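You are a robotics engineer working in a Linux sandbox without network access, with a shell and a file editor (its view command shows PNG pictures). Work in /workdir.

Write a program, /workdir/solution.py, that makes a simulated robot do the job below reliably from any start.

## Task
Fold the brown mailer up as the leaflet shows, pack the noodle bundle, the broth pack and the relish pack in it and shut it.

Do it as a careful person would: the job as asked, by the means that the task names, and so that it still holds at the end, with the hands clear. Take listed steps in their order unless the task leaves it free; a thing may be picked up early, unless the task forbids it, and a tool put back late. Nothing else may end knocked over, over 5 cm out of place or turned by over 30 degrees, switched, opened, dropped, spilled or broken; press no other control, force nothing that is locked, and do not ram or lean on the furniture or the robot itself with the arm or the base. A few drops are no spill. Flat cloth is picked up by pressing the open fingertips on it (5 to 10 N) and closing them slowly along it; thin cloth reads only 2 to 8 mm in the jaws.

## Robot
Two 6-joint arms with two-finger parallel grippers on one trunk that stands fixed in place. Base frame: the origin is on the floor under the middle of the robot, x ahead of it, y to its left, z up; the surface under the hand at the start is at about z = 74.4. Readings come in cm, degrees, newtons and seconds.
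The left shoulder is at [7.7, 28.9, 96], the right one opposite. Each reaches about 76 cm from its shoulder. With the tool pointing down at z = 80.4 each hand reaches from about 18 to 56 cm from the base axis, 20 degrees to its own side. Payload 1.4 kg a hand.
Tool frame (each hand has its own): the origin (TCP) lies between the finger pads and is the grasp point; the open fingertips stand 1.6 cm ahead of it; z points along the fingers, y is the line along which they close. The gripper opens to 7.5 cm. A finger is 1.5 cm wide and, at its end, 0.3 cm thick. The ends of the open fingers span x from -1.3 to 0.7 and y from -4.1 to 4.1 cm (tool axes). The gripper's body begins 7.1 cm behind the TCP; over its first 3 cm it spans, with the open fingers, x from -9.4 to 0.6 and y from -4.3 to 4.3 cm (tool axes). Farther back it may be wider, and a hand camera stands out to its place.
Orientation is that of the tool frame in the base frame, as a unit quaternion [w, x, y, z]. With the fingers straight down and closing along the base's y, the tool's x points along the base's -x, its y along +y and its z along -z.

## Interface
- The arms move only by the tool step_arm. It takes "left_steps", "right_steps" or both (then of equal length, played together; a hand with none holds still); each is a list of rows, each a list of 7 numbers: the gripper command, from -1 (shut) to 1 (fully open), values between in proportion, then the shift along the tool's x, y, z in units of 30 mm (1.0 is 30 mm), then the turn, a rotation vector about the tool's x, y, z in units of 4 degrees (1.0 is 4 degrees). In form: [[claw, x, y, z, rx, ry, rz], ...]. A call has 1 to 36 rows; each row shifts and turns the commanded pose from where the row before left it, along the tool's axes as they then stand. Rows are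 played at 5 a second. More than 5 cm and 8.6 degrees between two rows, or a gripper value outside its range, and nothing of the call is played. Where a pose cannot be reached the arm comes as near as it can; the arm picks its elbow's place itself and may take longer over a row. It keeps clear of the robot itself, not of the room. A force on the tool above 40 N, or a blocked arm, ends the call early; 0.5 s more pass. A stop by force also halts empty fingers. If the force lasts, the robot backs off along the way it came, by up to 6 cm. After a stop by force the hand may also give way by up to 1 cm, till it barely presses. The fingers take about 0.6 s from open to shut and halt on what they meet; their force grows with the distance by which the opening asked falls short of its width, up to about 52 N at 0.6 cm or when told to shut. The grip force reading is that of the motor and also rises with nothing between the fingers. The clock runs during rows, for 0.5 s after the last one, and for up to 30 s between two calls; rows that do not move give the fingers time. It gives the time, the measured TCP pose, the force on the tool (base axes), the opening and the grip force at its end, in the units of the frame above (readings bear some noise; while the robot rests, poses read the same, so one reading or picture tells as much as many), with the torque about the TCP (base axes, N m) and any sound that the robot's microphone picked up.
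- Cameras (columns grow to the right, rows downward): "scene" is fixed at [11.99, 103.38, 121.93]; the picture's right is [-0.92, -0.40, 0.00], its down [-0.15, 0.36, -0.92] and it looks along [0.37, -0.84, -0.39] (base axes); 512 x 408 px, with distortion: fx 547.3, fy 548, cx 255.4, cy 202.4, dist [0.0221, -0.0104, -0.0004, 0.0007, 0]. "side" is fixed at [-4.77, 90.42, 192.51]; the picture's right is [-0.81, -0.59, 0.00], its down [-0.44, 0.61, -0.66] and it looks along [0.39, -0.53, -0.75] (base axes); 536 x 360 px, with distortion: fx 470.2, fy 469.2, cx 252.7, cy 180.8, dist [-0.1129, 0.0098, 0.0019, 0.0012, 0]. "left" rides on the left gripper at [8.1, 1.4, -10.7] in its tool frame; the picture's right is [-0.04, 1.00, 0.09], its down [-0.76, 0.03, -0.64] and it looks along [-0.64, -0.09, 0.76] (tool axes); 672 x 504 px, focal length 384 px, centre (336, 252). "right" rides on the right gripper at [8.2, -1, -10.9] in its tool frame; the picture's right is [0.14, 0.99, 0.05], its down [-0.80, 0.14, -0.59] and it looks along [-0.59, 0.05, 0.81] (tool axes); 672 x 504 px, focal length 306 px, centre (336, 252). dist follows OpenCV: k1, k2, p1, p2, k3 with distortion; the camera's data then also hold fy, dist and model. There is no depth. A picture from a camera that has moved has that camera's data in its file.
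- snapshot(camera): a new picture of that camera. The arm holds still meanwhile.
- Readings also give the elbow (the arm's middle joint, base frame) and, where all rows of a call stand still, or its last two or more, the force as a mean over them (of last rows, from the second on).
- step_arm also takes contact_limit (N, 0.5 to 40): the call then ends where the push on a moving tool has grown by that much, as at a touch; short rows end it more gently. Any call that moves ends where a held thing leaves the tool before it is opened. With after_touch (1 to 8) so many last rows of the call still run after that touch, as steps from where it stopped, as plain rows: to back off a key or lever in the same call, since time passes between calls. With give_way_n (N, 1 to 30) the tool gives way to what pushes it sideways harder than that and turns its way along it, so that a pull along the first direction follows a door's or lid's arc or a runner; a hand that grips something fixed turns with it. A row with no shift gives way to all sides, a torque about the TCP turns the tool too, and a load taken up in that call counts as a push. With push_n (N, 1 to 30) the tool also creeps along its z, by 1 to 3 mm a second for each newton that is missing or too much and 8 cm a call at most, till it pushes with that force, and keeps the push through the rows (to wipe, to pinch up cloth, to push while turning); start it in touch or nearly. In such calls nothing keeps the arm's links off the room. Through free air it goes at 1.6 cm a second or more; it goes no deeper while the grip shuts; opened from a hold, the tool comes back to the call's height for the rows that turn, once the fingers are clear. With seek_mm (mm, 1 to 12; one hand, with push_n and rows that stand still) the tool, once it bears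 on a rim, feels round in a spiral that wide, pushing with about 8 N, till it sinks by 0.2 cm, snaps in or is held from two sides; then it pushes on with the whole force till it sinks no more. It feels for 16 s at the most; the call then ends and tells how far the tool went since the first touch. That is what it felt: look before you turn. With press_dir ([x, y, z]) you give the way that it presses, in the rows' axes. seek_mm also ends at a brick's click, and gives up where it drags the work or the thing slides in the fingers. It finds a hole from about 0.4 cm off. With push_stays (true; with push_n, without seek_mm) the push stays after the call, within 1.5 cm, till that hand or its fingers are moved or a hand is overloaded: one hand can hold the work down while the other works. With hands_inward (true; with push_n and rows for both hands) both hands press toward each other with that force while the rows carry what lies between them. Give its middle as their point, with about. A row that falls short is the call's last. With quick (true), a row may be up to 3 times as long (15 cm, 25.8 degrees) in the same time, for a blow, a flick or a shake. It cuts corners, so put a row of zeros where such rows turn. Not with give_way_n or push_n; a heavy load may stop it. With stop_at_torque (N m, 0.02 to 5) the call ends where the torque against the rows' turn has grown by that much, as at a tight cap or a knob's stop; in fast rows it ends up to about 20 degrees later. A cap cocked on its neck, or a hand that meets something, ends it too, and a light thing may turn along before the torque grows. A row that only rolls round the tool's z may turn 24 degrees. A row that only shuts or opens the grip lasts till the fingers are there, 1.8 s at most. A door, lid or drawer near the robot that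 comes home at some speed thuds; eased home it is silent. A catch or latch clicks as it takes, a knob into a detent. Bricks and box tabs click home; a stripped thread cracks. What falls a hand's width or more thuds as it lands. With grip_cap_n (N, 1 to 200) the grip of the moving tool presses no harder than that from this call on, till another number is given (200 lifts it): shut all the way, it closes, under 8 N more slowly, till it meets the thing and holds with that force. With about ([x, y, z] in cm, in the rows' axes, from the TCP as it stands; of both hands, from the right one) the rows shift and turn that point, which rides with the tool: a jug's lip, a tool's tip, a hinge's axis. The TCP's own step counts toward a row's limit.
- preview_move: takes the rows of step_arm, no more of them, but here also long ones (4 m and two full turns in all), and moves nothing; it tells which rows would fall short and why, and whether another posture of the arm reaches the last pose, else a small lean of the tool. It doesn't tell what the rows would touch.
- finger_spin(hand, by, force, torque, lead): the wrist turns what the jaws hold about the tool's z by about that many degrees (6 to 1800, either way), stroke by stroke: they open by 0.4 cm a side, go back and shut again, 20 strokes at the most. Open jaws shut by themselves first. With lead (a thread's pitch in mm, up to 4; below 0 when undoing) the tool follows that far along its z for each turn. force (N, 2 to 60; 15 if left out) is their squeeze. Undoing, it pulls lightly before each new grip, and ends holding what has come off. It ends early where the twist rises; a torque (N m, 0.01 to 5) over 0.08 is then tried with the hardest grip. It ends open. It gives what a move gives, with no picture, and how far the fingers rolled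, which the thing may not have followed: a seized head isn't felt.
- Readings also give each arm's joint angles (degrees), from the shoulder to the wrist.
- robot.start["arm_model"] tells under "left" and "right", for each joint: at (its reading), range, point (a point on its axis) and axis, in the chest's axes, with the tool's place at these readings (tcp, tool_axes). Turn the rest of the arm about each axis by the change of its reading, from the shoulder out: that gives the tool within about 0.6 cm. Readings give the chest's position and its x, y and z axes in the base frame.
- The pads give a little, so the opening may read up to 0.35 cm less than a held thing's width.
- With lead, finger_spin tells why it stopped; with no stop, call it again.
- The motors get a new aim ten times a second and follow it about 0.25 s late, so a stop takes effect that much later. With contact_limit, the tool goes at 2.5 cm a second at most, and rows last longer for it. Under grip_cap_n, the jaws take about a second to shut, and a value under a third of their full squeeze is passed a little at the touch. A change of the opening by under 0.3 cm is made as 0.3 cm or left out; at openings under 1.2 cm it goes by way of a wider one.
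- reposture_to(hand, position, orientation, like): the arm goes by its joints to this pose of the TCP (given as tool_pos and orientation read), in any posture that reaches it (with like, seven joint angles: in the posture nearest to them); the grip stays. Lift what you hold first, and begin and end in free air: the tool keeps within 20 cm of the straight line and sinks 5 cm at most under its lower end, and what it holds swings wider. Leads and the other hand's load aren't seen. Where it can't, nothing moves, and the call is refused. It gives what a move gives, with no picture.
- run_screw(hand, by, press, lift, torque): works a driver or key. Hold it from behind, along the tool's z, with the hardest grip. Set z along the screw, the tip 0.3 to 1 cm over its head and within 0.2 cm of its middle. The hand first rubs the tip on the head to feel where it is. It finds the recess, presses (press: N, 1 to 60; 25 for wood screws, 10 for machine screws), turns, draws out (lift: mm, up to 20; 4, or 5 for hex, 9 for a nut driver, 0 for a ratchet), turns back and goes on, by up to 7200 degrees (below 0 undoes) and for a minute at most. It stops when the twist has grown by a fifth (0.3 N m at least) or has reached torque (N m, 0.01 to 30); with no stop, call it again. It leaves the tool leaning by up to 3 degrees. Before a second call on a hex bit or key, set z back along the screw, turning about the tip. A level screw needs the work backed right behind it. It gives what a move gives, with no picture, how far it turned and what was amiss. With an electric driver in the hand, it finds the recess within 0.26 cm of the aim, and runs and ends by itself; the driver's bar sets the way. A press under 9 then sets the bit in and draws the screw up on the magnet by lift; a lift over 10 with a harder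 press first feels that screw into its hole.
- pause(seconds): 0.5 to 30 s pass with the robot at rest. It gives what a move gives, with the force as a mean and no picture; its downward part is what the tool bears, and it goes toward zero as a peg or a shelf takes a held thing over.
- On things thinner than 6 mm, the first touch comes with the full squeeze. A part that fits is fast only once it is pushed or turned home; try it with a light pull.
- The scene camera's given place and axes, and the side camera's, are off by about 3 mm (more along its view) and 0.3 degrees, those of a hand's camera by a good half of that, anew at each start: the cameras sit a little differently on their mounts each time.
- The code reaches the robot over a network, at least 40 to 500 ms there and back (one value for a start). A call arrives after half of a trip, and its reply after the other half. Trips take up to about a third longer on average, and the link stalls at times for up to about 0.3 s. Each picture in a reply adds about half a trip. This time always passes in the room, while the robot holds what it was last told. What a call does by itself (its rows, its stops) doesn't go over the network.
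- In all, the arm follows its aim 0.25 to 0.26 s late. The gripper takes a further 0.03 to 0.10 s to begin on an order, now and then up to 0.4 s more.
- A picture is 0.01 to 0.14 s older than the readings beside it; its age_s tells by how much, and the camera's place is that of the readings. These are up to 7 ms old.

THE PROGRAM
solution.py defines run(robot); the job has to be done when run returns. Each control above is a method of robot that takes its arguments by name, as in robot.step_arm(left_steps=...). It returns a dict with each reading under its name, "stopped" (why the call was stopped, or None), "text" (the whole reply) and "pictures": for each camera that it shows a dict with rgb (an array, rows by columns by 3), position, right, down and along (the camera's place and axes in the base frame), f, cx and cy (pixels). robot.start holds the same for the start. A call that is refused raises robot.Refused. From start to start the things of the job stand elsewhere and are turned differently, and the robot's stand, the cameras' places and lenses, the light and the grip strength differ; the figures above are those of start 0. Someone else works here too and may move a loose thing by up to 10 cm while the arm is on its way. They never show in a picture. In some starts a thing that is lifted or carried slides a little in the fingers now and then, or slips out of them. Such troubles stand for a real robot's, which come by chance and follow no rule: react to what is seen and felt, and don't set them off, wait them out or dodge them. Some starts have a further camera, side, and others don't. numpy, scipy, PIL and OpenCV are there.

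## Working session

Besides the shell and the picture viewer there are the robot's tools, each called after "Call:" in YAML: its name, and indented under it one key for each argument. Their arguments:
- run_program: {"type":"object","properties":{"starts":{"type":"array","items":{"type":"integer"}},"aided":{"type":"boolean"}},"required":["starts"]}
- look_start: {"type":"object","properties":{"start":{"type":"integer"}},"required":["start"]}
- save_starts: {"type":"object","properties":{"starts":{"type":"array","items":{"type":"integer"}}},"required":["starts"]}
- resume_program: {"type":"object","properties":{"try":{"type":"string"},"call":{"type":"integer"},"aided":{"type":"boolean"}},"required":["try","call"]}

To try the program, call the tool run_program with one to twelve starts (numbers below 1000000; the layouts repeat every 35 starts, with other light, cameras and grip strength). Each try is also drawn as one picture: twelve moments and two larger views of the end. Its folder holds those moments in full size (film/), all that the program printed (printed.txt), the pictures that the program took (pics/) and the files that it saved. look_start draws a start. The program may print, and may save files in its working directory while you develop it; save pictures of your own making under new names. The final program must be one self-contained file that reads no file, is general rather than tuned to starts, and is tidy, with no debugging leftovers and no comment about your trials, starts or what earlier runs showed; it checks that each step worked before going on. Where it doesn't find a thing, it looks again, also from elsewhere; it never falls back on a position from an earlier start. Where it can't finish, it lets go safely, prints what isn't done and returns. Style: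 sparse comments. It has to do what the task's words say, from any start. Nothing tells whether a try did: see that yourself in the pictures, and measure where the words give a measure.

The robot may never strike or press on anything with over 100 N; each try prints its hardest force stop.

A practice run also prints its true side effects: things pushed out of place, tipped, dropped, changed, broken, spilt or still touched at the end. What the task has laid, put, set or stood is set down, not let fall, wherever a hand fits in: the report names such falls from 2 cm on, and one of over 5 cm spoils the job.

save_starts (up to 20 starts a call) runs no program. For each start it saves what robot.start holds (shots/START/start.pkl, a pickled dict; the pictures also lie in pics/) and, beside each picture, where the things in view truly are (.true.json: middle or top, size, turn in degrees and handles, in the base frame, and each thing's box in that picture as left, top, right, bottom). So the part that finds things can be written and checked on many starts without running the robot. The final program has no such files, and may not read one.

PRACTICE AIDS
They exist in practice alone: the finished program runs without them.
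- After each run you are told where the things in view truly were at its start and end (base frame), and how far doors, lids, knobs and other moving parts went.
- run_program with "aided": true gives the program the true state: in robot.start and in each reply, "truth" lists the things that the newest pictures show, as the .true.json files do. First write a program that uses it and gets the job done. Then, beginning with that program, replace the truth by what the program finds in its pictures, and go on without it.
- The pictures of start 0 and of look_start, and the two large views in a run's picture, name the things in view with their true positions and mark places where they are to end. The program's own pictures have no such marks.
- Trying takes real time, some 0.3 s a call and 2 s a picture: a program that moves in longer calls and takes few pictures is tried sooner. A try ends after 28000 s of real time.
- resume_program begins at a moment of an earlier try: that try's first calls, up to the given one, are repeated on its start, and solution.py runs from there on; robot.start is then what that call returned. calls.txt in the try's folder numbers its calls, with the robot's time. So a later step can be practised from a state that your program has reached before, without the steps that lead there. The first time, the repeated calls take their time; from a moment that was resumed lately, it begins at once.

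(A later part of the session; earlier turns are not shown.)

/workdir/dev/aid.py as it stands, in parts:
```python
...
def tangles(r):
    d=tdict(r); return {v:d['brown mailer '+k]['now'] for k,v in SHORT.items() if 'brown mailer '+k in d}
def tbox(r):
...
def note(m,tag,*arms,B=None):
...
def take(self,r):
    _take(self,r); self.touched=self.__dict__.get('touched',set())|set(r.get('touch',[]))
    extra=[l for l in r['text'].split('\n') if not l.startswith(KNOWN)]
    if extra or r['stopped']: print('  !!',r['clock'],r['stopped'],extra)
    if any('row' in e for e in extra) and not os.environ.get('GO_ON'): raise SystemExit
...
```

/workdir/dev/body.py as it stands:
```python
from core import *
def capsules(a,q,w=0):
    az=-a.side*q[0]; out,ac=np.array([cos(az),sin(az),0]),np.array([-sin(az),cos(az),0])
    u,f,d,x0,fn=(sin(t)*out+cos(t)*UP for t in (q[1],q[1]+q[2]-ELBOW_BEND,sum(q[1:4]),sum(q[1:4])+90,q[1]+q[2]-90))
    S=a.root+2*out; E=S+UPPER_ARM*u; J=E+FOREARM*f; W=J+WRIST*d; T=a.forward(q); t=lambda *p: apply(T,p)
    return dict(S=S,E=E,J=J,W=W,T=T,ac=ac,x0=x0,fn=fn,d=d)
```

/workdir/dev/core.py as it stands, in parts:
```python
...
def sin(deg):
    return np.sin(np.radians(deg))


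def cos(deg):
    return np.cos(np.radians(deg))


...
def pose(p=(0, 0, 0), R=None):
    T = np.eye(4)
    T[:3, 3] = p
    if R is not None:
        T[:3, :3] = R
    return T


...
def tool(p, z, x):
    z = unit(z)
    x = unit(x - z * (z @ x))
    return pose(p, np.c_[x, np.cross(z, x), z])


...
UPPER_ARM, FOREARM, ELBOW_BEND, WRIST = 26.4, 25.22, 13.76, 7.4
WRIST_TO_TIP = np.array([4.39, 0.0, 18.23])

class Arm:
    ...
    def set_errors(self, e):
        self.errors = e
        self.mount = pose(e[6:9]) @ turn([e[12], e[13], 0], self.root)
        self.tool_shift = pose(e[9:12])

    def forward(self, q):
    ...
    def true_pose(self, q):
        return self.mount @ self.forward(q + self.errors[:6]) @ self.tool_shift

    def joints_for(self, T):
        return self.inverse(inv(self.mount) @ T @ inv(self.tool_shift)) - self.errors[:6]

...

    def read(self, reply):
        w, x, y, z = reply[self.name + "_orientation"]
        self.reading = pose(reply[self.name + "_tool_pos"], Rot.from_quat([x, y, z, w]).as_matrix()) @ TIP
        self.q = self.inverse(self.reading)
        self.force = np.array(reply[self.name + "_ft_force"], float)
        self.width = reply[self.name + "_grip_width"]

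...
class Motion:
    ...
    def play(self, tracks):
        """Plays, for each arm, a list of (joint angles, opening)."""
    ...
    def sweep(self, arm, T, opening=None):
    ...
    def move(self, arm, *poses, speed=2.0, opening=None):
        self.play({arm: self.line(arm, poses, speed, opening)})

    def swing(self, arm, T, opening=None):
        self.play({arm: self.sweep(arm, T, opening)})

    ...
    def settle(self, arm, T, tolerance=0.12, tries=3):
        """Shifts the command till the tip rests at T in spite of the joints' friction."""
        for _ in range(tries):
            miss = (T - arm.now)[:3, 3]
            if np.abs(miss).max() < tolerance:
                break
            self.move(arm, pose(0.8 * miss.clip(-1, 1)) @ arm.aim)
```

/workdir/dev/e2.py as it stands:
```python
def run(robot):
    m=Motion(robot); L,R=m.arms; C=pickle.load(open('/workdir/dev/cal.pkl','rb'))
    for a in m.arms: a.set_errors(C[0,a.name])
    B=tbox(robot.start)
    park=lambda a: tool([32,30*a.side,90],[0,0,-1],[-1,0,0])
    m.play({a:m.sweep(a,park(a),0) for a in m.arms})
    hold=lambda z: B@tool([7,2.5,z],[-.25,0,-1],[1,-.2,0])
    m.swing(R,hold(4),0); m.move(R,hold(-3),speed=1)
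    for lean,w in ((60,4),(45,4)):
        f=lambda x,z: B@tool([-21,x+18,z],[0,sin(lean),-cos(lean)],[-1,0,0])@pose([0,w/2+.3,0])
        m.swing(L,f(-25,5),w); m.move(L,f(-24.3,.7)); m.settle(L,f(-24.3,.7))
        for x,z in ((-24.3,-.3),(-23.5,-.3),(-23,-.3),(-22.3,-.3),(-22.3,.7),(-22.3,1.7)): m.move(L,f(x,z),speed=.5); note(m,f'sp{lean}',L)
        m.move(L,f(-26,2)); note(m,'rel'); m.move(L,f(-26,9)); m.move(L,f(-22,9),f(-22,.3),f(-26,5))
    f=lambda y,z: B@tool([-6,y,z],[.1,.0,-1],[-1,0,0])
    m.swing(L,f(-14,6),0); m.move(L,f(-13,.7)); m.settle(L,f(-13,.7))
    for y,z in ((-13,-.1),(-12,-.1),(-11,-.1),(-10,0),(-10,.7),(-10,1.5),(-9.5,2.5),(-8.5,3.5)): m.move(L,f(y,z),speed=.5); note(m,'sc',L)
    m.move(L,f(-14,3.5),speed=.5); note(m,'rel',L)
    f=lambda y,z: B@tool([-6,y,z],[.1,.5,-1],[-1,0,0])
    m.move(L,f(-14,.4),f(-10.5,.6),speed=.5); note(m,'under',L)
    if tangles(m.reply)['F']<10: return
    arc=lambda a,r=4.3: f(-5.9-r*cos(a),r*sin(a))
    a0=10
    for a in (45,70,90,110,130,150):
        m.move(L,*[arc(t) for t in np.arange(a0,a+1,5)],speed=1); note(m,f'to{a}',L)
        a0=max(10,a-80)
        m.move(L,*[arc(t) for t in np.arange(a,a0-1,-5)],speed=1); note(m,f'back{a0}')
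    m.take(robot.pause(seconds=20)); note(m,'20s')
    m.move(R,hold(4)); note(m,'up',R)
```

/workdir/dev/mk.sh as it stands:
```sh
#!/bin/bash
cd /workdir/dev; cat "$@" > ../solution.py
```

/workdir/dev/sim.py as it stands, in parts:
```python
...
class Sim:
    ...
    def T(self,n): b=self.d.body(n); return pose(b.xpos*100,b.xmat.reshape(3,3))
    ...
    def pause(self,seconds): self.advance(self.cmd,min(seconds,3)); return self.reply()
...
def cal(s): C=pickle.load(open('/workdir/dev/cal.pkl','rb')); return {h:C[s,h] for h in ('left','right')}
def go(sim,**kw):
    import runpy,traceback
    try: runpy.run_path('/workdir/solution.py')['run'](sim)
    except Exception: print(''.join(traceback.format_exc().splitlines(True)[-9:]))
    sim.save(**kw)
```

```bash
cd /workdir/dev; python3 - <<'E'
s=open('e2.py').read()
s=s.replace("f=lambda x,z: B@tool([-21,x+18,z],[0,sin(lean),-cos(lean)],[-1,0,0])@pose([0,w/2+.3,0])","f=lambda x,z: B@tool([x,0,z],[sin(lean),.25,-cos(lean)],[0.3,-1,0])@pose([0,-w/2-.3,0])")
s=s.replace("; m.move(L,f(-22,9),f(-22,.3),f(-26,5))","; m.move(L,f(-22,9),f(-22,.3),f(-26,5)); note(m,'flat')")
open('e2.py','w').write(s)
E
./mk.sh core.py aid.py e2.py; time python3 -c "
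from sim import *
go(Sim(errors=cal(0)),sel=slice(0,None,3))" | cut -c1-170 | sed 's/box[^ ]*//' | awk 'NR%2==0 || /!!/'
```

```text
sp60 t14  |l [-23.05 0.29 2.03] d[ 0.62 0.07 -0.31] F[-1.5 -0.6 1.6] L:table R:base
sp60 t15  |l [-22.52 0.31 2.02] d[ 1.3 -0.05 -0.31] F[-3.7 -1.1 2.1] L:left inner L:table R:base
sp60 t17  Lt5 Li7 |l [-22.32 0.36 3.28] d[ 1.11 -0.09 0.43] F[-2.5 -0.2 0.4] L:left inner R:base
flat t22  R:base
sp45 t26  |l [-22.58 0.47 1.7 ] d[ 0.71 -0.02 -0.33] F[-1.8 -0.7 1.9] L:table R:base
sp45 t28  |l [-22.09 0.67 1.69] d[ 1.42 -0.21 -0.31] F[-3.4 -1. 2.6] L:left inner L:table R:base
sp45 t30  Lt5 Li6 |l [-21.92 0.69 2.91] d[ 1.25 -0.24 0.46] F[-2.2 -0. 0.3] L:left inner R:base
flat t35  R:base
sc t42  |l [ -5.83 -13. 0.08] d[-0.1 0.85 -0.17] F[ 0.5 -1.3 1.8] L:table R:base
sc t44  |l [ -5.92 -12.5 0.08] d[-0. 2.35 -0.08] F[ 1. -3.1 2.6] L:front L:table R:base
sc t46  F8 |l [ -5.89 -12.37 0.98] d[0.29 1.94 0.52] F[-0.2 -1.7 0. ] L:front R:base
sc t48  F28 LFe-1 RFe-1 |l [ -5.84 -11.67 3.07] d[0.53 2.46 0.44] F[-0.6 -2.4 0.4] L:front R:base
  !! 55.30000000002162 None ['PLATFORM left W -0.5 at 12']
real	0m6.094s
user	0m6.179s
sys	0m0.099s
```

```bash
cd /workdir/dev; sed -i 's/\[.1,.5,-1\]/[.1,.42,-1]/' e2.py; ./mk.sh core.py aid.py e2.py
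```

```text
(no output)
```

Call:
run_program:
  starts: [0]
  aided: true

```text
start 0: the program ran to its end; ended at 65 s after 40 calls; force stops 0; side effects: kit box is still touched; picture: runs/014_start0/film.png
truly, at the start (base frame, cm): brown mailer middle [43.9, 5.0, 74.6], turned -100.0 degrees; noodle bundle middle [34.5, -29.9, 75.2], turned 96.0 degrees; brown mailer inside top [44.3, 4.9, 74.7], turned -100.0 degrees; broth pack middle [27.3, 27.5, 75.2], turned 77.0 degrees; relish pack middle [64.7, -17.4, 75.3], turned 162.0 degrees; brown mailer front wall middle [35.0, 6.5, 74.6], turned to 0.0 degrees (shut 90.0, open 0.0); brown mailer right inner wall middle [40.6, -15.2, 74.6], turned to 0.0 degrees (shut 90.0, open 0.0); brown mailer left front ear middle [37.2, 18.9, 74.6], turned to -0.0 degrees (shut 90.0, open 0.0); brown mailer right wall top middle [41.1, -11.8, 74.6], turned to 0.0 degrees (shut 90.0, open 0.0); brown mailer right outer wall middle [41.7, -8.3, 74.6], turned to -0.0 degrees (shut 90.0, open 0.0); brown mailer right front ear middle [33.1, -6.0, 74.6], turned to -0.0 degrees (shut 90.0, open 0.0); brown mailer left outer wall middle [46.2, 18.3, 74.6], turned to -0.0 degrees (shut 90.0, open 0.0); brown mailer left wall top middle [46.8, 21.7, 74.6], turned to 0.0 degrees (shut 90.0, open 0.0); brown mailer right back ear middle [50.6, -9.0, 74.6], turned to 0.0 degrees (shut 90.0, open 0.0); brown mailer left inner wall middle [47.3, 25.1, 74.6], turned to 0.0 degrees (shut 90.0, open 0.0); brown mailer back wall middle [52.9, 3.5, 74.6], turned to -0.0 degrees (shut 90.0, open 0.0)
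truly, at the end (base frame, cm): brown mailer middle [44.5, 5.1, 74.6], turned -102.0 degrees; noodle bundle middle [34.5, -29.9, 75.2], turned 96.0 degrees; brown mailer inside top [44.9, 5.0, 74.7], turned -102.0 degrees; broth pack middle [27.3, 27.5, 75.2], turned 77.0 degrees; relish pack middle [64.7, -17.4, 75.3], turned 162.0 degrees; brown mailer front wall middle [35.6, 7.0, 74.6], turned to 0.3 degrees (shut 90.0, open 0.0); brown mailer right outer wall middle [41.7, -8.1, 74.6], turned to 0.0 degrees (shut 90.0, open 0.0); brown mailer left front ear middle [38.3, 19.3, 74.6], turned to 0.0 degrees (shut 90.0, open 0.0); brown mailer right back ear middle [50.6, -9.0, 74.6], turned to 0.0 degrees (shut 90.0, open 0.0); brown mailer right wall top middle [41.0, -11.5, 74.6], turned to -0.0 degrees (shut 90.0, open 0.0); brown mailer back wall middle [53.4, 3.3, 74.6], turned to 0.0 degrees (shut 90.0, open 0.0); brown mailer right front ear middle [33.2, -5.4, 74.6], turned to 0.0 degrees (shut 90.0, open 0.0); brown mailer right inner wall middle [40.3, -14.9, 74.6], turned to -0.0 degrees (shut 90.0, open 0.0); brown mailer left outer wall middle [47.2, 18.3, 74.6], turned to -0.0 degrees (shut 90.0, open 0.0); brown mailer right lid wing middle [59.8, -9.8, 74.6], turned to 0.0 degrees (shut 90.0, open 0.0); brown mailer left wall top middle [47.9, 21.8, 74.6], turned to 0.6 degrees (shut 90.0, open 0.0)
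truly, parts that move: brown mailer front wall turns from 90 (shut) to 0 (open) degrees: 0 at the start, 0 to 0.3 on the way, 0.3 at the end; brown mailer right inner wall turns from 90 (shut) to 0 (open) degrees: 0 at the start, 0 to 0 on the way, -0 at the end; brown mailer left front ear turns from 90 (shut) to 0 (open) degrees: -0 at the start, -0 to -0 on the way, 0 at the end; brown mailer right wall top turns from 90 (shut) to 0 (open) degrees: 0 at the start, 0 to 0 on the way, -0 at the end; brown mailer right outer wall turns from 90 (shut) to 0 (open) degrees: -0 at the start, -0 to -0 on the way, 0 at the end; brown mailer right front ear turns from 90 (shut) to 0 (open) degrees: -0 at the start, -0 to -0 on the way, 0 at the end; brown mailer left outer wall turns from 90 (shut) to 0 (open) degrees: -0 at the start, -0 to 7.3 on the way, -0 at the end; brown mailer left wall top turns from 90 (shut) to 0 (open) degrees: 0 at the start, 0 to 3.5 on the way, 0.6 at the end
sp60 t13 box[43.9,5.0,74.6]-100/0 |l [-23.17 0.07 2.12] d[-0.06 0.16 -0.41] F[ 1.2 -2. 2.3]
sp60 t14 box[43.9,5.0,74.6]-100/0 |l [-22.94 0.21 2.1 ] d[ 0.51 0.02 -0.39] F[-3.7 -0.2 2.6]
sp60 t16 box[43.9,5.0,74.6]-100/0 |l [-22.75 0.39 2.1 ] d[ 0.82 -0.16 -0.39] F[-2.9 0.6 2.1]
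sp60 t17 box[43.9,5.0,74.6]-100/0 |l [-22.64 0.79 2.12] d[ 1.41 -0.55 -0.41] F[-6.9 1.4 1.8]
sp60 t18 box[43.9,5.0,74.6]-100/0 |l [-22.63 0.61 2.18] d[ 1.4 -0.38 0.53] F[-4.7 1.1 0.1]
sp60 t19 box[43.9,5.0,74.6]-100/0 Lo2 Lt2 Li2 |l [-22.52 0.66 3.13] d[ 1.29 -0.34 0.58] F[-4. 0.5 -1. ]
rel t20 box[43.9,5.0,74.6]-100/0 Lo1 Lt1 Li1
flat t25 box[43.9,5.0,74.6]-100/0 Lo1 Lt1 Li1
sp45 t30 box[43.9,5.0,74.6]-100/0 Lo1 Lt1 Li1 |l [-22.75 0.37 1.77] d[-0.04 -0.01 -0.39] F[-2.6 -1.2 4. ]
sp45 t31 box[43.9,5.0,74.6]-100/0 Lo1 Lt1 Li1 |l [-22.58 0.47 1.79] d[ 0.59 -0.1 -0.42] F[-3.3 -0.4 1.4]
sp45 t32 box[43.9,5.0,74.6]-100/0 Lo1 Lt1 Li1 |l [-22.15 0.61 1.78] d[ 0.66 -0.25 -0.41] F[-2.4 -0.1 2.1]
sp45 t33 box[43.9,5.0,74.6]-100/0 Lo3 Lt2 Li1 |l [-21.57 0.7 1.75] d[ 0.78 -0.33 -0.38] F[-2.9 1. 1.3]
sp45 t34 box[43.9,5.0,74.6]-99/0 Lo5 Lt2 Li2 |l [-21.14 0.65 2. ] d[ 0.35 -0.19 0.37] F[-2.4 1.8 -0.6]
sp45 t35 box[43.9,5.0,74.6]-99/0 Lo7 Lt4 Li3 |l [-21.13 0.58 2.94] d[ 0.34 -0.11 0.43] F[-1.2 0.8 -1.4]
rel t36 box[43.9,5.0,74.6]-99/0 Lt1 Li1
flat t41 box[43.9,5.0,74.6]-99/0 Lt1 Li1
sc t48 box[44.0,5.0,74.6]-99/0 Lt1 |l [ -5.87 -13.12 0.18] d[-0.12 0.02 -0.28] F[-0.1 -0.1 1.2]
sc t50 box[44.0,5.0,74.6]-99/0 Lt1 |l [ -5.99 -12.82 0.06] d[ 0.01 0.72 -0.16] F[-0.6 -1.1 0.4]
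sc t51 box[44.0,5.0,74.6]-100/0 Lt1 |l [ -6.05 -12.28 0.11] d[ 0.12 1.16 -0.21] F[-0.2 -1.3 0.1]
sc t52 box[44.3,5.1,74.6]-101/0 Lt1 |l [ -5.97 -12.33 0.12] d[ 0.38 1.82 -0.12] F[-0.1 -2.7 0.8]
sc t53 box[44.5,5.1,74.6]-102/0 Lt1 |l [ -5.7 -12.28 0.3 ] d[0.32 1.48 0.4 ] F[ 0.3 -0.9 -0.8]
sc t54 box[44.5,5.1,74.6]-102/0 Lt1 |l [ -5.33 -11.29 1.34] d[-0.05 0.49 0.16] F[ 0.2 0.6 -1. ]
sc t56 box[44.5,5.1,74.6]-102/0 Lt1 |l [ -5.23 -10.66 2.23] d[-0.17 0.36 0.27] F[ 0.7 -0.5 -1.8]
sc t57 box[44.5,5.1,74.6]-102/0 Lt1 |l [-5.18 -9.62 3.34] d[-0.26 0.32 0.16] F[-0.1 -0.7 0.2]
rel t60 box[44.5,5.1,74.6]-102/0 |l [ -5.2 -14.9 3.43] d[-0.03 0.11 0.07] F[-0. 2.1 -0.3]
under t65 box[44.5,5.1,74.6]-102/0 Lt1 |l [ -5.3 -11.34 0.66] d[-0.07 0.04 -0.06] F[-1.3 -1.6 0.5]
```

```bash
cd /workdir/dev; python3 - <<'E'
s=open('core.py').read()
s=s.replace('''    def read(self, reply):''','''    def jacobian(self, q):
        tip = self.forward(q)[:3, 3]
        return np.array([self.forward(q + 0.1 * e)[:3, 3] - tip for e in np.eye(6)]).T / np.radians(0.1)

    def loaded(self, T, force):
        """The pose to command so that the soft joints push with this force when the tip is at T."""
        q = self.joints_for(T)
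        return self.true_pose(q + np.degrees(self.jacobian(q + self.errors[:6]).T @ force / STIFFNESS))

    def read(self, reply):''').replace("WRIST_TO_TIP = np","STIFFNESS = np.array([7500, 7500, 7500, 1000, 1000, 1000], float)  # N cm per radian\nWRIST_TO_TIP = np",1)
open('core.py','w').write(s)
E
cat > e3.py <<'E'
def run(robot):
    m=Motion(robot); L,R=m.arms; C=pickle.load(open('/workdir/dev/cal.pkl','rb'))
    for a in m.arms: a.set_errors(C[0,a.name])
    B=tbox(robot.start); W=lambda *f: B[:3,:3]@f
    park=lambda a: tool([32,30*a.side,90],[0,0,-1],[-1,0,0])
    m.play({a:m.sweep(a,park(a),0) for a in m.arms})
    hold=lambda z: B@tool([5,3,z],[-.35,0,-1],[1,0,0])
    m.swing(R,hold(4),5); m.move(R,R.loaded(hold(.3),W(0,0,-12)),speed=1); note(m,'hold',R)
    f=lambda y,z: B@tool([-4,y,z],[.0,.42,-1],[-1,0,0])
    m.swing(L,f(-13.2,4),0); m.move(L,f(-13.2,.7)); m.settle(L,f(-13.2,.7))
    for y,z,F in ((-13.1,.1,(0,0,-1.5)),(-12.5,.1,(0,3.5,-1.5)),(-12.5,.1,(0,3.5,0)),(-12.5,.6,(0,3.5,.5)),(-12.3,1.5,(0,3.5,0)),(-11.8,2.8,(0,3,-.7))): m.move(L,L.loaded(f(y,z),W(*F)),speed=.3); note(m,'sc',L)
    m.move(L,f(-13.5,3),speed=.5); note(m,'rel')
    m.move(L,f(-13.5,.4),f(-10.5,.6),speed=.5); note(m,'under',L)
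    if tangles(m.reply)['F']<5: return
    arc=lambda a,r=4.3: f(-5.9-r*cos(a),r*sin(a))
    a0=10
    for a in (45,70,90,110,130,150):
        m.move(L,*[arc(t) for t in np.arange(a0,a+1,5)],speed=1); note(m,f'to{a}',L)
        a0=max(10,a-90)
        m.move(L,*[arc(t) for t in np.arange(a,a0-1,-5)],speed=1); note(m,f'back{a0}')
    m.take(robot.pause(seconds=20)); note(m,'20s')
    m.move(L,*[arc(t) for t in np.arange(a0,a+1,5)],speed=1); m.take(robot.pause(seconds=20)); note(m,f'to{a}',L)
    m.move(L,*[arc(t) for t in np.arange(a,a0-1,-5)],speed=1); note(m,f'back{a0}')
    m.move(R,hold(2)); note(m,'up')
E
./mk.sh core.py aid.py e3.py; time python3 -c "
from sim import *
go(Sim(errors=cal(0)),sel=slice(0,None,3))" | cut -c1-170 | sed 's/box[^ ]*//' | awk 'NR%3==0 || /!!/'
```

```text
sc t15  |l [ -3.15 -11.18 0.85] d[-0.08 0.35 0.02] F[0. 0. 0.] L:table R:base
sc t18  |l [ -3.11 -10.5 2.39] d[-0.02 0.27 0.26] F[0. 0. 0.] R:base
under t24  |l [ -3.92 -10.65 0.73] d[-0.08 0.05 -0.13] F[0. 0. 0.] R:base
real	0m2.872s
user	0m2.864s
sys	0m0.115s
```

```bash
cd /workdir; ls; ls dev; wc -l dev/*.py
```

```text
dev
pics
runs
shots
solution.py
start0
H.npy
aid.py
base0.py
body.py
boxm.py
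cal.pkl
coll.py
coll2.py
core.py
crease.py
e1.py
e2.py
e3.py
err.pkl
err1.py
err2.py
flat.py
mk.sh
rect.py
sim.py
tr.py
   36 dev/aid.py
   51 dev/base0.py
    6 dev/body.py
   50 dev/boxm.py
   16 dev/coll.py
   33 dev/coll2.py
  230 dev/core.py
   10 dev/crease.py
   44 dev/e1.py
   28 dev/e2.py
   24 dev/e3.py
   18 dev/err1.py
   29 dev/err2.py
   71 dev/flat.py
   23 dev/rect.py
  173 dev/sim.py
    8 dev/tr.py
  850 total
```

```bash
cd /workdir/dev; cat core.py; cat aid.py
```

```text
import cv2
import numpy as np
from scipy.optimize import least_squares
from scipy.spatial.transform import Rotation as Rot

UP = np.array([0.0, 0.0, 1.0])


class Failed(Exception):
    pass


# ---------------------------------------------------------------- geometry

def unit(v):
    v = np.asarray(v, float)
    return v / np.linalg.norm(v)


def sin(deg):
    return np.sin(np.radians(deg))


def cos(deg):
    return np.cos(np.radians(deg))


def wrap(deg):
    return (deg + 180) % 360 - 180


def pose(p=(0, 0, 0), R=None):
    T = np.eye(4)
    T[:3, 3] = p
    if R is not None:
        T[:3, :3] = R
    return T


def turn(rotvec, about=(0, 0, 0)):
    R = cv2.Rodrigues(np.radians(np.asarray(rotvec, float)))[0]
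    return pose(about - R @ about, R)


def rotvec(R):
    return Rot.from_matrix(R[:3, :3]).as_rotvec(degrees=True)


def inv(T):
    return pose(-T[:3, :3].T @ T[:3, 3], T[:3, :3].T)


def apply(T, points):
    return np.asarray(points, float) @ T[:3, :3].T + T[:3, 3]


def heading(T):
    return np.degrees(np.arctan2(T[1, 0], T[0, 0]))


def flat_pose(x, y, z, yaw):
    return pose((x, y, z)) @ turn(yaw * UP)


def tool(p, z, x):
    z = unit(z)
    x = unit(x - z * (z @ x))
    return pose(p, np.c_[x, np.cross(z, x), z])


def blend(A, B, t):
    T = A @ turn(t * rotvec(inv(A) @ B))
    T[:3, 3] = (1 - t) * A[:3, 3] + t * B[:3, 3]
    return T


def gap(A, B):
    return np.linalg.norm(A[:3, 3] - B[:3, 3]), np.linalg.norm(rotvec(inv(A) @ B))


# ---------------------------------------------------------------- arms

TIP = pose((0, 0, 1.6))
LIMITS = np.array([[-148, 173], [-88, 118], [16, 175], [-88, 88], [2, 178], [-118, 118]], float)
UPPER_ARM, FOREARM, ELBOW_BEND, WRIST = 26.4, 25.22, 13.76, 7.4
STIFFNESS = np.array([7500, 7500, 7500, 1000, 1000, 1000], float)  # N cm per radian
WRIST_TO_TIP = np.array([4.39, 0.0, 18.23])


class Arm:
    """Kinematics of one arm. All poses are those of the point between the fingertips."""

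    def __init__(self, name, side):
        self.name, self.side = name, side
        self.root = np.array([6.0, 30.0 * side, 96.0])
        self.set_errors(np.zeros(14))

    def set_errors(self, e):
        self.errors = e
        self.mount = pose(e[6:9]) @ turn([e[12], e[13], 0], self.root)
        self.tool_shift = pose(e[9:12])

    def forward(self, q):
        a = -self.side * q[0]
        out, across = np.array([cos(a), sin(a), 0]), np.array([-sin(a), cos(a), 0])
        u, f, d, x0 = (sin(t) * out + cos(t) * UP for t in
                       (q[1], q[1] + q[2] - ELBOW_BEND, sum(q[1:4]), sum(q[1:4]) + 90))
        b, r = self.side * (q[4] - 90), -self.side * q[5]
        z, y0 = cos(b) * d + sin(b) * across, cos(b) * across - sin(b) * d
        R = np.array([cos(r) * x0 + sin(r) * y0, cos(r) * y0 - sin(r) * x0, z]).T
        return pose(self.root + 2 * out + UPPER_ARM * u + FOREARM * f + WRIST * d + R @ WRIST_TO_TIP, R)

    def inverse(self, T):
        x, z = T[:3, 0], T[:3, 2]
        w = apply(T, -WRIST_TO_TIP) - self.root
        a = np.arctan2(w[1], w[0])
        out, across = np.array([np.cos(a), np.sin(a), 0]), np.array([-np.sin(a), np.cos(a), 0])
        pitch = np.arctan2(z @ out, z[2]) % (2 * np.pi)
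        u, v = w @ out - WRIST * np.sin(pitch) - 2, w[2] - WRIST * np.cos(pitch)
        c = (u * u + v * v - UPPER_ARM ** 2 - FOREARM ** 2) / (2 * UPPER_ARM * FOREARM)
        bend = np.arccos(max(c, -1)) if c < 1 else 1 - c
        q2 = np.arctan2(u, v) - np.arctan2(FOREARM * np.sin(bend), UPPER_ARM + FOREARM * np.cos(bend))
        q3 = bend + np.radians(ELBOW_BEND)
        q5 = np.pi / 2 + self.side * np.arcsin(np.clip(z @ across, -1, 1))
        x0 = np.cos(pitch) * out - np.sin(pitch) * UP
        q6 = self.side * np.arctan2(x0 @ T[:3, 1], x0 @ x)
        return np.degrees([-self.side * a, q2, q3, pitch - q2 - q3, q5, q6])

    def true_pose(self, q):
        return self.mount @ self.forward(q + self.errors[:6]) @ self.tool_shift

    def joints_for(self, T):
        return self.inverse(inv(self.mount) @ T @ inv(self.tool_shift)) - self.errors[:6]

    def margin(self, T):
        q = self.joints_for(T)
        return min((q - LIMITS[:, 0]).min(), (LIMITS[:, 1] - q).min())

    def jacobian(self, q):
        tip = self.forward(q)[:3, 3]
        return np.array([self.forward(q + 0.1 * e)[:3, 3] - tip for e in np.eye(6)]).T / np.radians(0.1)

    def loaded(self, T, force):
        """The pose to command so that the soft joints push with this force when the tip is at T."""
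        q = self.joints_for(T)
        return self.true_pose(q + np.degrees(self.jacobian(q + self.errors[:6]).T @ force / STIFFNESS))

    def read(self, reply):
        w, x, y, z = reply[self.name + "_orientation"]
        self.reading = pose(reply[self.name + "_tool_pos"], Rot.from_quat([x, y, z, w]).as_matrix()) @ TIP
        self.q = self.inverse(self.reading)
        self.force = np.array(reply[self.name + "_ft_force"], float)
        self.width = reply[self.name + "_grip_width"]

    @property
    def now(self):
        return self.true_pose(self.q)

    @property
    def aim(self):
        return self.true_pose(self.q_aim)


class Motion:
    def __init__(self, robot):
        self.robot = robot
        self.left, self.right = self.arms = Arm("left", 1), Arm("right", -1)
        self.heard = ""
        self.take(robot.start)
        for arm in self.arms:
            arm.q_aim, arm.opening = arm.q, arm.width

    def take(self, reply):
        self.reply = reply
        for arm in self.arms:
            arm.read(reply)

    def play(self, tracks):
        """Plays, for each arm, a list of (joint angles, opening)."""
        n = max(map(len, tracks.values()))
        for first in range(0, n, 36):
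            steps = {}
            for arm, track in tracks.items():
                rows = steps[arm.name + "_steps"] = []
                for i in range(first, min(n, first + 36)):
                    q, arm.opening = track[min(i, len(track) - 1)]
                    D = TIP @ inv(arm.forward(arm.q_aim)) @ arm.forward(q) @ inv(TIP)
                    rows.append([float(v) for v in (arm.opening / 3.75 - 1, *D[:3, 3] / 3, *rotvec(D) / 4)])
                    arm.q_aim = q
            self.take(self.robot.step_arm(**steps))

    def line(self, arm, poses, speed=2.0, opening=None):
        opening = arm.opening if opening is None else opening
        track, A = [], arm.aim
        for B in poses:
            d, a = gap(A, B)
            n = int(max(d / speed, a / min(7, 4 * speed)) - 1e-6) + 1
            for i in range(1, n + 1):
                T = blend(A, B, i / n)
                if arm.margin(T) < 0:
                    raise Failed(f"the {arm.name} hand cannot reach {T[:3, 3].round(1)} {arm.joints_for(T).round()}")
                track.append((arm.joints_for(T), opening))
            A = B
        return track

    def sweep(self, arm, T, opening=None):
        opening = arm.opening if opening is None else opening
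        if arm.margin(T) < 0:
            raise Failed(f"the {arm.name} hand cannot reach {T[:3, 3].round(1)} {arm.joints_for(T).round()}")
        q0, q1 = arm.q_aim, arm.joints_for(T)
        probes = [arm.forward(q) for q in np.linspace(q0, q1, 9)]
        n = int(8 * max(max(d / 3.5, a / 7.5) for d, a in map(gap, probes, probes[1:]))) + 1
        return [(q, opening) for q in np.linspace(q0, q1, n + 1)[1:]]

    def move(self, arm, *poses, speed=2.0, opening=None):
        self.play({arm: self.line(arm, poses, speed, opening)})

    def swing(self, arm, T, opening=None):
        self.play({arm: self.sweep(arm, T, opening)})

    def grip(self, arm, opening):
        self.play({arm: [(arm.q_aim, opening)] * 3})

    def settle(self, arm, T, tolerance=0.12, tries=3):
        """Shifts the command till the tip rests at T in spite of the joints' friction."""
        for _ in range(tries):
            miss = (T - arm.now)[:3, 3]
            if np.abs(miss).max() < tolerance:
                break
            self.move(arm, pose(0.8 * miss.clip(-1, 1)) @ arm.aim)

import pickle, sys, os
sys.path.insert(0,'/workdir/dev')
np.set_printoptions(precision=2,suppress=True,linewidth=200)
SHORT={'front wall':'F','back wall':'B','left front ear':'LFe','right front ear':'RFe','left back ear':'LBe','right back ear':'RBe','left outer wall':'Lo','left wall top':'Lt','left inner wall':'Li','right outer wall':'Ro','right wall top':'Rt','right inner wall':'Ri','lid':'lid','tuck flap':'tuck','left lid wing':'Lw','right lid wing':'Rw'}
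def tdict(r): return {t['name']:t for t in r.get('truth',[])}
def tangles(r):
    d=tdict(r); return {v:d['brown mailer '+k]['now'] for k,v in SHORT.items() if 'brown mailer '+k in d}
def tbox(r):
    d=tdict(r); m=d['brown mailer']; yaw=m['yaw']; c=np.array(m['centre'],float)
    A=[0j];B=[complex(*c[:2])]
    for k,v in {'left outer wall':-10.33,'right outer wall':10.33,'front wall':-5.9j,'back wall':5.93j}.items():
        if 'brown mailer '+k in d: A.append(v);B.append(complex(*d['brown mailer '+k]['pivot'][:2]))
    A=np.array(A);B=np.array(B)
    if len(A)>3:
        yaw+=np.clip(wrap(np.degrees(np.angle(((B-B.mean())*np.conj(A-A.mean())).sum()))-yaw),-.5,.5)
    if not m['tilt']: c[2]=(c[2]+sum(m['foot_top_z']))/3
    return flat_pose(c[0],c[1],c[2]-.15,yaw)
KNOWN=('clock','left_','right_','chest','left joints allow','right joints allow')
def note(m,tag,*arms,B=None):
    r=m.reply; s=f"{tag} t{r['clock']:.0f}"
    if 'truth' in r and 'brown mailer' in tdict(r):
        b=tdict(r)['brown mailer']; s+=f" box{b['centre']}{b['yaw']:.0f}/{b['tilt']} ".replace(', ',',')+' '.join(f'{k}{v:.0f}' for k,v in tangles(r).items() if abs(v)>=.5)
        if B is None: B=tbox(r)
    for a in arms:
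        s+=f" |{a.name[0]} {(inv(B)@a.now)[:3,3]} d{B[:3,:3].T@(a.aim-a.now)[:3,3]} F{(B[:3,:3].T@a.force).round(1)}"
    extra=[l for l in r['text'].split('\n') if not l.startswith(KNOWN)]
    print(' '.join(s.split()),*sorted(m.__dict__.pop('touched',[])))
    if 'touch' in r: m.robot.shot(tag)
_take=Motion.take
def take(self,r):
    _take(self,r); self.touched=self.__dict__.get('touched',set())|set(r.get('touch',[]))
    extra=[l for l in r['text'].split('\n') if not l.startswith(KNOWN)]
    if extra or r['stopped']: print('  !!',r['clock'],r['stopped'],extra)
    if any('row' in e for e in extra) and not os.environ.get('GO_ON'): raise SystemExit
Motion.take=take
```

View /workdir/start0/pics/000_side.png

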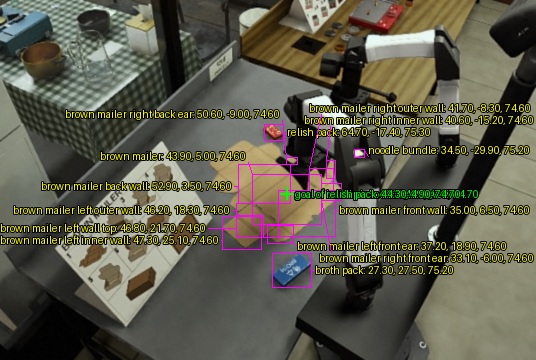

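```bash
cd /workdir; ls runs; python3 -c "
import json
for t in json.load(open('shots/0/pics/000_side.true.json')) if True else []:
    print(t)
" 2>&1 | head -30; ls shots/0 shots/0/pics
```

```text
003_start0
004_start0
005_start0
006_start0
007_start0
008_start0
008_start4
008_start7
009_start4
010_start4
011_start4
012_start0
013_start0
014_start0
time_s
things
shots/0:
pics
start.pkl

shots/0/pics:
000_left.json
000_left.png
000_left.true.json
000_right.json
000_right.png
000_right.true.json
000_scene.json
000_scene.png
000_scene.true.json
000_side.json
000_side.png
000_side.true.json
```

```bash
cd /workdir; python3 -c "
import json
seen=set()
for c in ['side','scene','left','right']:
  for t in json.load(open(f'shots/0/pics/000_{c}.true.json'))['things']:
    if t['name'] not in seen: print(t); seen.add(t['name'])
" | cut -c1-520; tail -c 1500 runs/014_start0/printed.txt; ls runs/014_start0 runs/*/pics | head -40
```

```text
{'name': 'brown mailer', 'centre': [43.9, 5.0, 74.6], 'size': [20.6, 11.8, 0.3], 'yaw': -100.0, 'tilt': 0, 'foot_top_z': [74.4, 74.7], 'box': [252, 174, 321, 224]}
{'name': 'noodle bundle', 'centre': [34.5, -29.9, 75.2], 'size': [12.3, 4.0, 1.5], 'yaw': 96.0, 'tilt': 0, 'foot_top_z': [74.4, 75.9], 'box': [354, 149, 364, 157]}
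{'name': 'brown mailer inside', 'top': [44.3, 4.9, 74.7], 'size': [16.2, 9.1], 'yaw': -100.0}
{'name': 'broth pack', 'centre': [27.3, 27.5, 75.2], 'size': [11.2, 4.9, 1.5], 'yaw': 77.0, 'tilt': 0, 'foot_top_z': [74.4, 75.9], 'box': [272, 253, 311, 287]}
{'name': 'relish pack', 'centre': [64.7, -17.4, 75.3], 'size': [7.0, 4.2, 1.7], 'yaw': 162.0, 'tilt': 0, 'foot_top_z': [74.4, 76.1], 'box': [264, 124, 283, 140]}
{'name': 'brown mailer front wall', 'centre': [35.0, 6.5, 74.6], 'moves': 'turns', 'axis': [0.17, 0.99, 0.0], 'pivot': [38.1, 5.9, 74.6], 'now': 0.0, 'shut_open': [90.0, 0.0], 'box': [278, 190, 335, 236]}
{'name': 'brown mailer right inner wall', 'centre': [40.6, -15.2, 74.6], 'handles': [[40.2, -17.5, 74.6]], 'moves': 'turns', 'axis': [-0.99, 0.17, 0.0], 'pivot': [41.1, -12.1, 74.6], 'now': 0.0, 'shut_open': [90.0, 0.0], 'box': [326, 160, 335, 178]}
{'name': 'brown mailer left front ear', 'centre': [37.2, 18.9, 74.6], 'handles': [[38.0, 20.9, 74.6]], 'moves': 'turns', 'axis': [0.99, -0.17, 0.0], 'pivot': [36.6, 16.3, 74.6], 'now': -0.0, 'shut_open': [90.0, 0.0], 'box': [267, 225, 293, 243]}
{'name': 'brown mailer right wall top', 'centre': [41.1, -11.8, 74.6], 'moves': 'turns', 'axis': [-0.99, 0.17, 0.0], 'pivot': [41.2, -11.4, 74.6], 'now': 0.0, 'shut_open': [90.0, 0.0]}
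{'name': 'brown mailer right outer wall', 'centre': [41.7, -8.3, 74.6], 'moves': 'turns', 'axis': [-0.99, 0.17, 0.0], 'pivot': [42.2, -5.2, 74.6], 'now': -0.0, 'shut_open': [90.0, 0.0], 'box': [309, 168, 333, 190]}
{'name': 'brown mailer right front ear', 'centre': [33.1, -6.0, 74.6], 'handles': [[33.1, -8.1, 74.6]], 'moves': 'turns', 'axis': [-0.99, 0.17, 0.0], 'pivot': [33.3, -3.4, 74.6], 'now': -0.0, 'shut_open': [90.0, 0.0], 'box': [321, 183, 341, 200]}
{'name': 'brown mailer left outer wall', 'centre': [46.2, 18.3, 74.6], 'moves': 'turns', 'axis': [0.99, -0.17, 0.0], 'pivot': [45.6, 15.2, 74.6], 'now': -0.0, 'shut_open': [90.0, 0.0], 'box': [236, 203, 278, 237]}
{'name': 'brown mailer left wall top', 'centre': [46.8, 21.7, 74.6], 'moves': 'turns', 'axis': [0.99, -0.17, 0.0], 'pivot': [46.7, 21.4, 74.6], 'now': 0.0, 'shut_open': [90.0, 0.0], 'box': [236, 215, 263, 237]}
{'name': 'brown mailer right back ear', 'centre': [50.6, -9.0, 74.6], 'handles': [[49.9, -10.9, 74.6]], 'moves': 'turns', 'axis': [-0.99, 0.17, 0.0], 'pivot': [51.3, -6.4, 74.6], 'now': 0.0, 'shut_open': [90.0, 0.0], 'box': [286, 157, 297, 164]}
{'name': 'brown mailer left inner wall', 'centre': [47.3, 25.1, 74.6], 'handles': [[47.7, 27.4, 74.6]], 'moves': 'turns', 'axis': [0.99, -0.17, 0.0], 'pivot': [46.8, 22.0, 74.6], 'now': 0.0, 'shut_open': [90.0, 0.0], 'box': [222, 216, 261, 249]}
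{'name': 'brown mailer back wall', 'centre': [52.9, 3.5, 74.6], 'moves': 'turns', 'axis': [-0.17, -0.99, 0.0], 'pivot': [49.8, 4.0, 74.6], 'now': -0.0, 'shut_open': [90.0, 0.0], 'box': [238, 164, 290, 203]}
47 1.79] d[ 0.59 -0.1 -0.42] F[-3.3 -0.4 1.4]
sp45 t32 box[43.9,5.0,74.6]-100/0 Lo1 Lt1 Li1 |l [-22.15 0.61 1.78] d[ 0.66 -0.25 -0.41] F[-2.4 -0.1 2.1]
sp45 t33 box[43.9,5.0,74.6]-100/0 Lo3 Lt2 Li1 |l [-21.57 0.7 1.75] d[ 0.78 -0.33 -0.38] F[-2.9 1. 1.3]
sp45 t34 box[43.9,5.0,74.6]-99/0 Lo5 Lt2 Li2 |l [-21.14 0.65 2. ] d[ 0.35 -0.19 0.37] F[-2.4 1.8 -0.6]
sp45 t35 box[43.9,5.0,74.6]-99/0 Lo7 Lt4 Li3 |l [-21.13 0.58 2.94] d[ 0.34 -0.11 0.43] F[-1.2 0.8 -1.4]
rel t36 box[43.9,5.0,74.6]-99/0 Lt1 Li1
flat t41 box[43.9,5.0,74.6]-99/0 Lt1 Li1
sc t48 box[44.0,5.0,74.6]-99/0 Lt1 |l [ -5.87 -13.12 0.18] d[-0.12 0.02 -0.28] F[-0.1 -0.1 1.2]
sc t50 box[44.0,5.0,74.6]-99/0 Lt1 |l [ -5.99 -12.82 0.06] d[ 0.01 0.72 -0.16] F[-0.6 -1.1 0.4]
sc t51 box[44.0,5.0,74.6]-100/0 Lt1 |l [ -6.05 -12.28 0.11] d[ 0.12 1.16 -0.21] F[-0.2 -1.3 0.1]
sc t52 box[44.3,5.1,74.6]-101/0 Lt1 |l [ -5.97 -12.33 0.12] d[ 0.38 1.82 -0.12] F[-0.1 -2.7 0.8]
sc t53 box[44.5,5.1,74.6]-102/0 Lt1 |l [ -5.7 -12.28 0.3 ] d[0.32 1.48 0.4 ] F[ 0.3 -0.9 -0.8]
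sc t54 box[44.5,5.1,74.6]-102/0 Lt1 |l [ -5.33 -11.29 1.34] d[-0.05 0.49 0.16] F[ 0.2 0.6 -1. ]
sc t56 box[44.5,5.1,74.6]-102/0 Lt1 |l [ -5.23 -10.66 2.23] d[-0.17 0.36 0.27] F[ 0.7 -0.5 -1.8]
sc t57 box[44.5,5.1,74.6]-102/0 Lt1 |l [-5.18 -9.62 3.34] d[-0.26 0.32 0.16] F[-0.1 -0.7 0.2]
rel t60 box[44.5,5.1,74.6]-102/0 |l [ -5.2 -14.9 3.43] d[-0.03 0.11 0.07] F[-0. 2.1 -0.3]
under t65 box[44.5,5.1,74.6]-102/0 Lt1 |l [ -5.3 -11.34 0.66] d[-0.07 0.04 -0.06] F[-1.3 -1.6 0.5]
runs/003_start0/pics:
000_left.json
000_left.png
000_right.json
000_right.png
000_scene.json
000_scene.png
000_side.json
000_side.png
021_left.json
021_left.png
022_side.json
022_side.png

runs/004_start0/pics:
000_left.json
000_left.png
000_right.json
000_right.png
000_scene.json
000_scene.png
000_side.json
000_side.png
003_left.json
003_left.png

runs/005_start0/pics:
000_left.json
000_left.png
000_right.json
000_right.png
000_scene.json
000_scene.png
000_side.json
000_side.png
003_left.json
003_left.png
007_left.json
007_left.png
010_left.json
```

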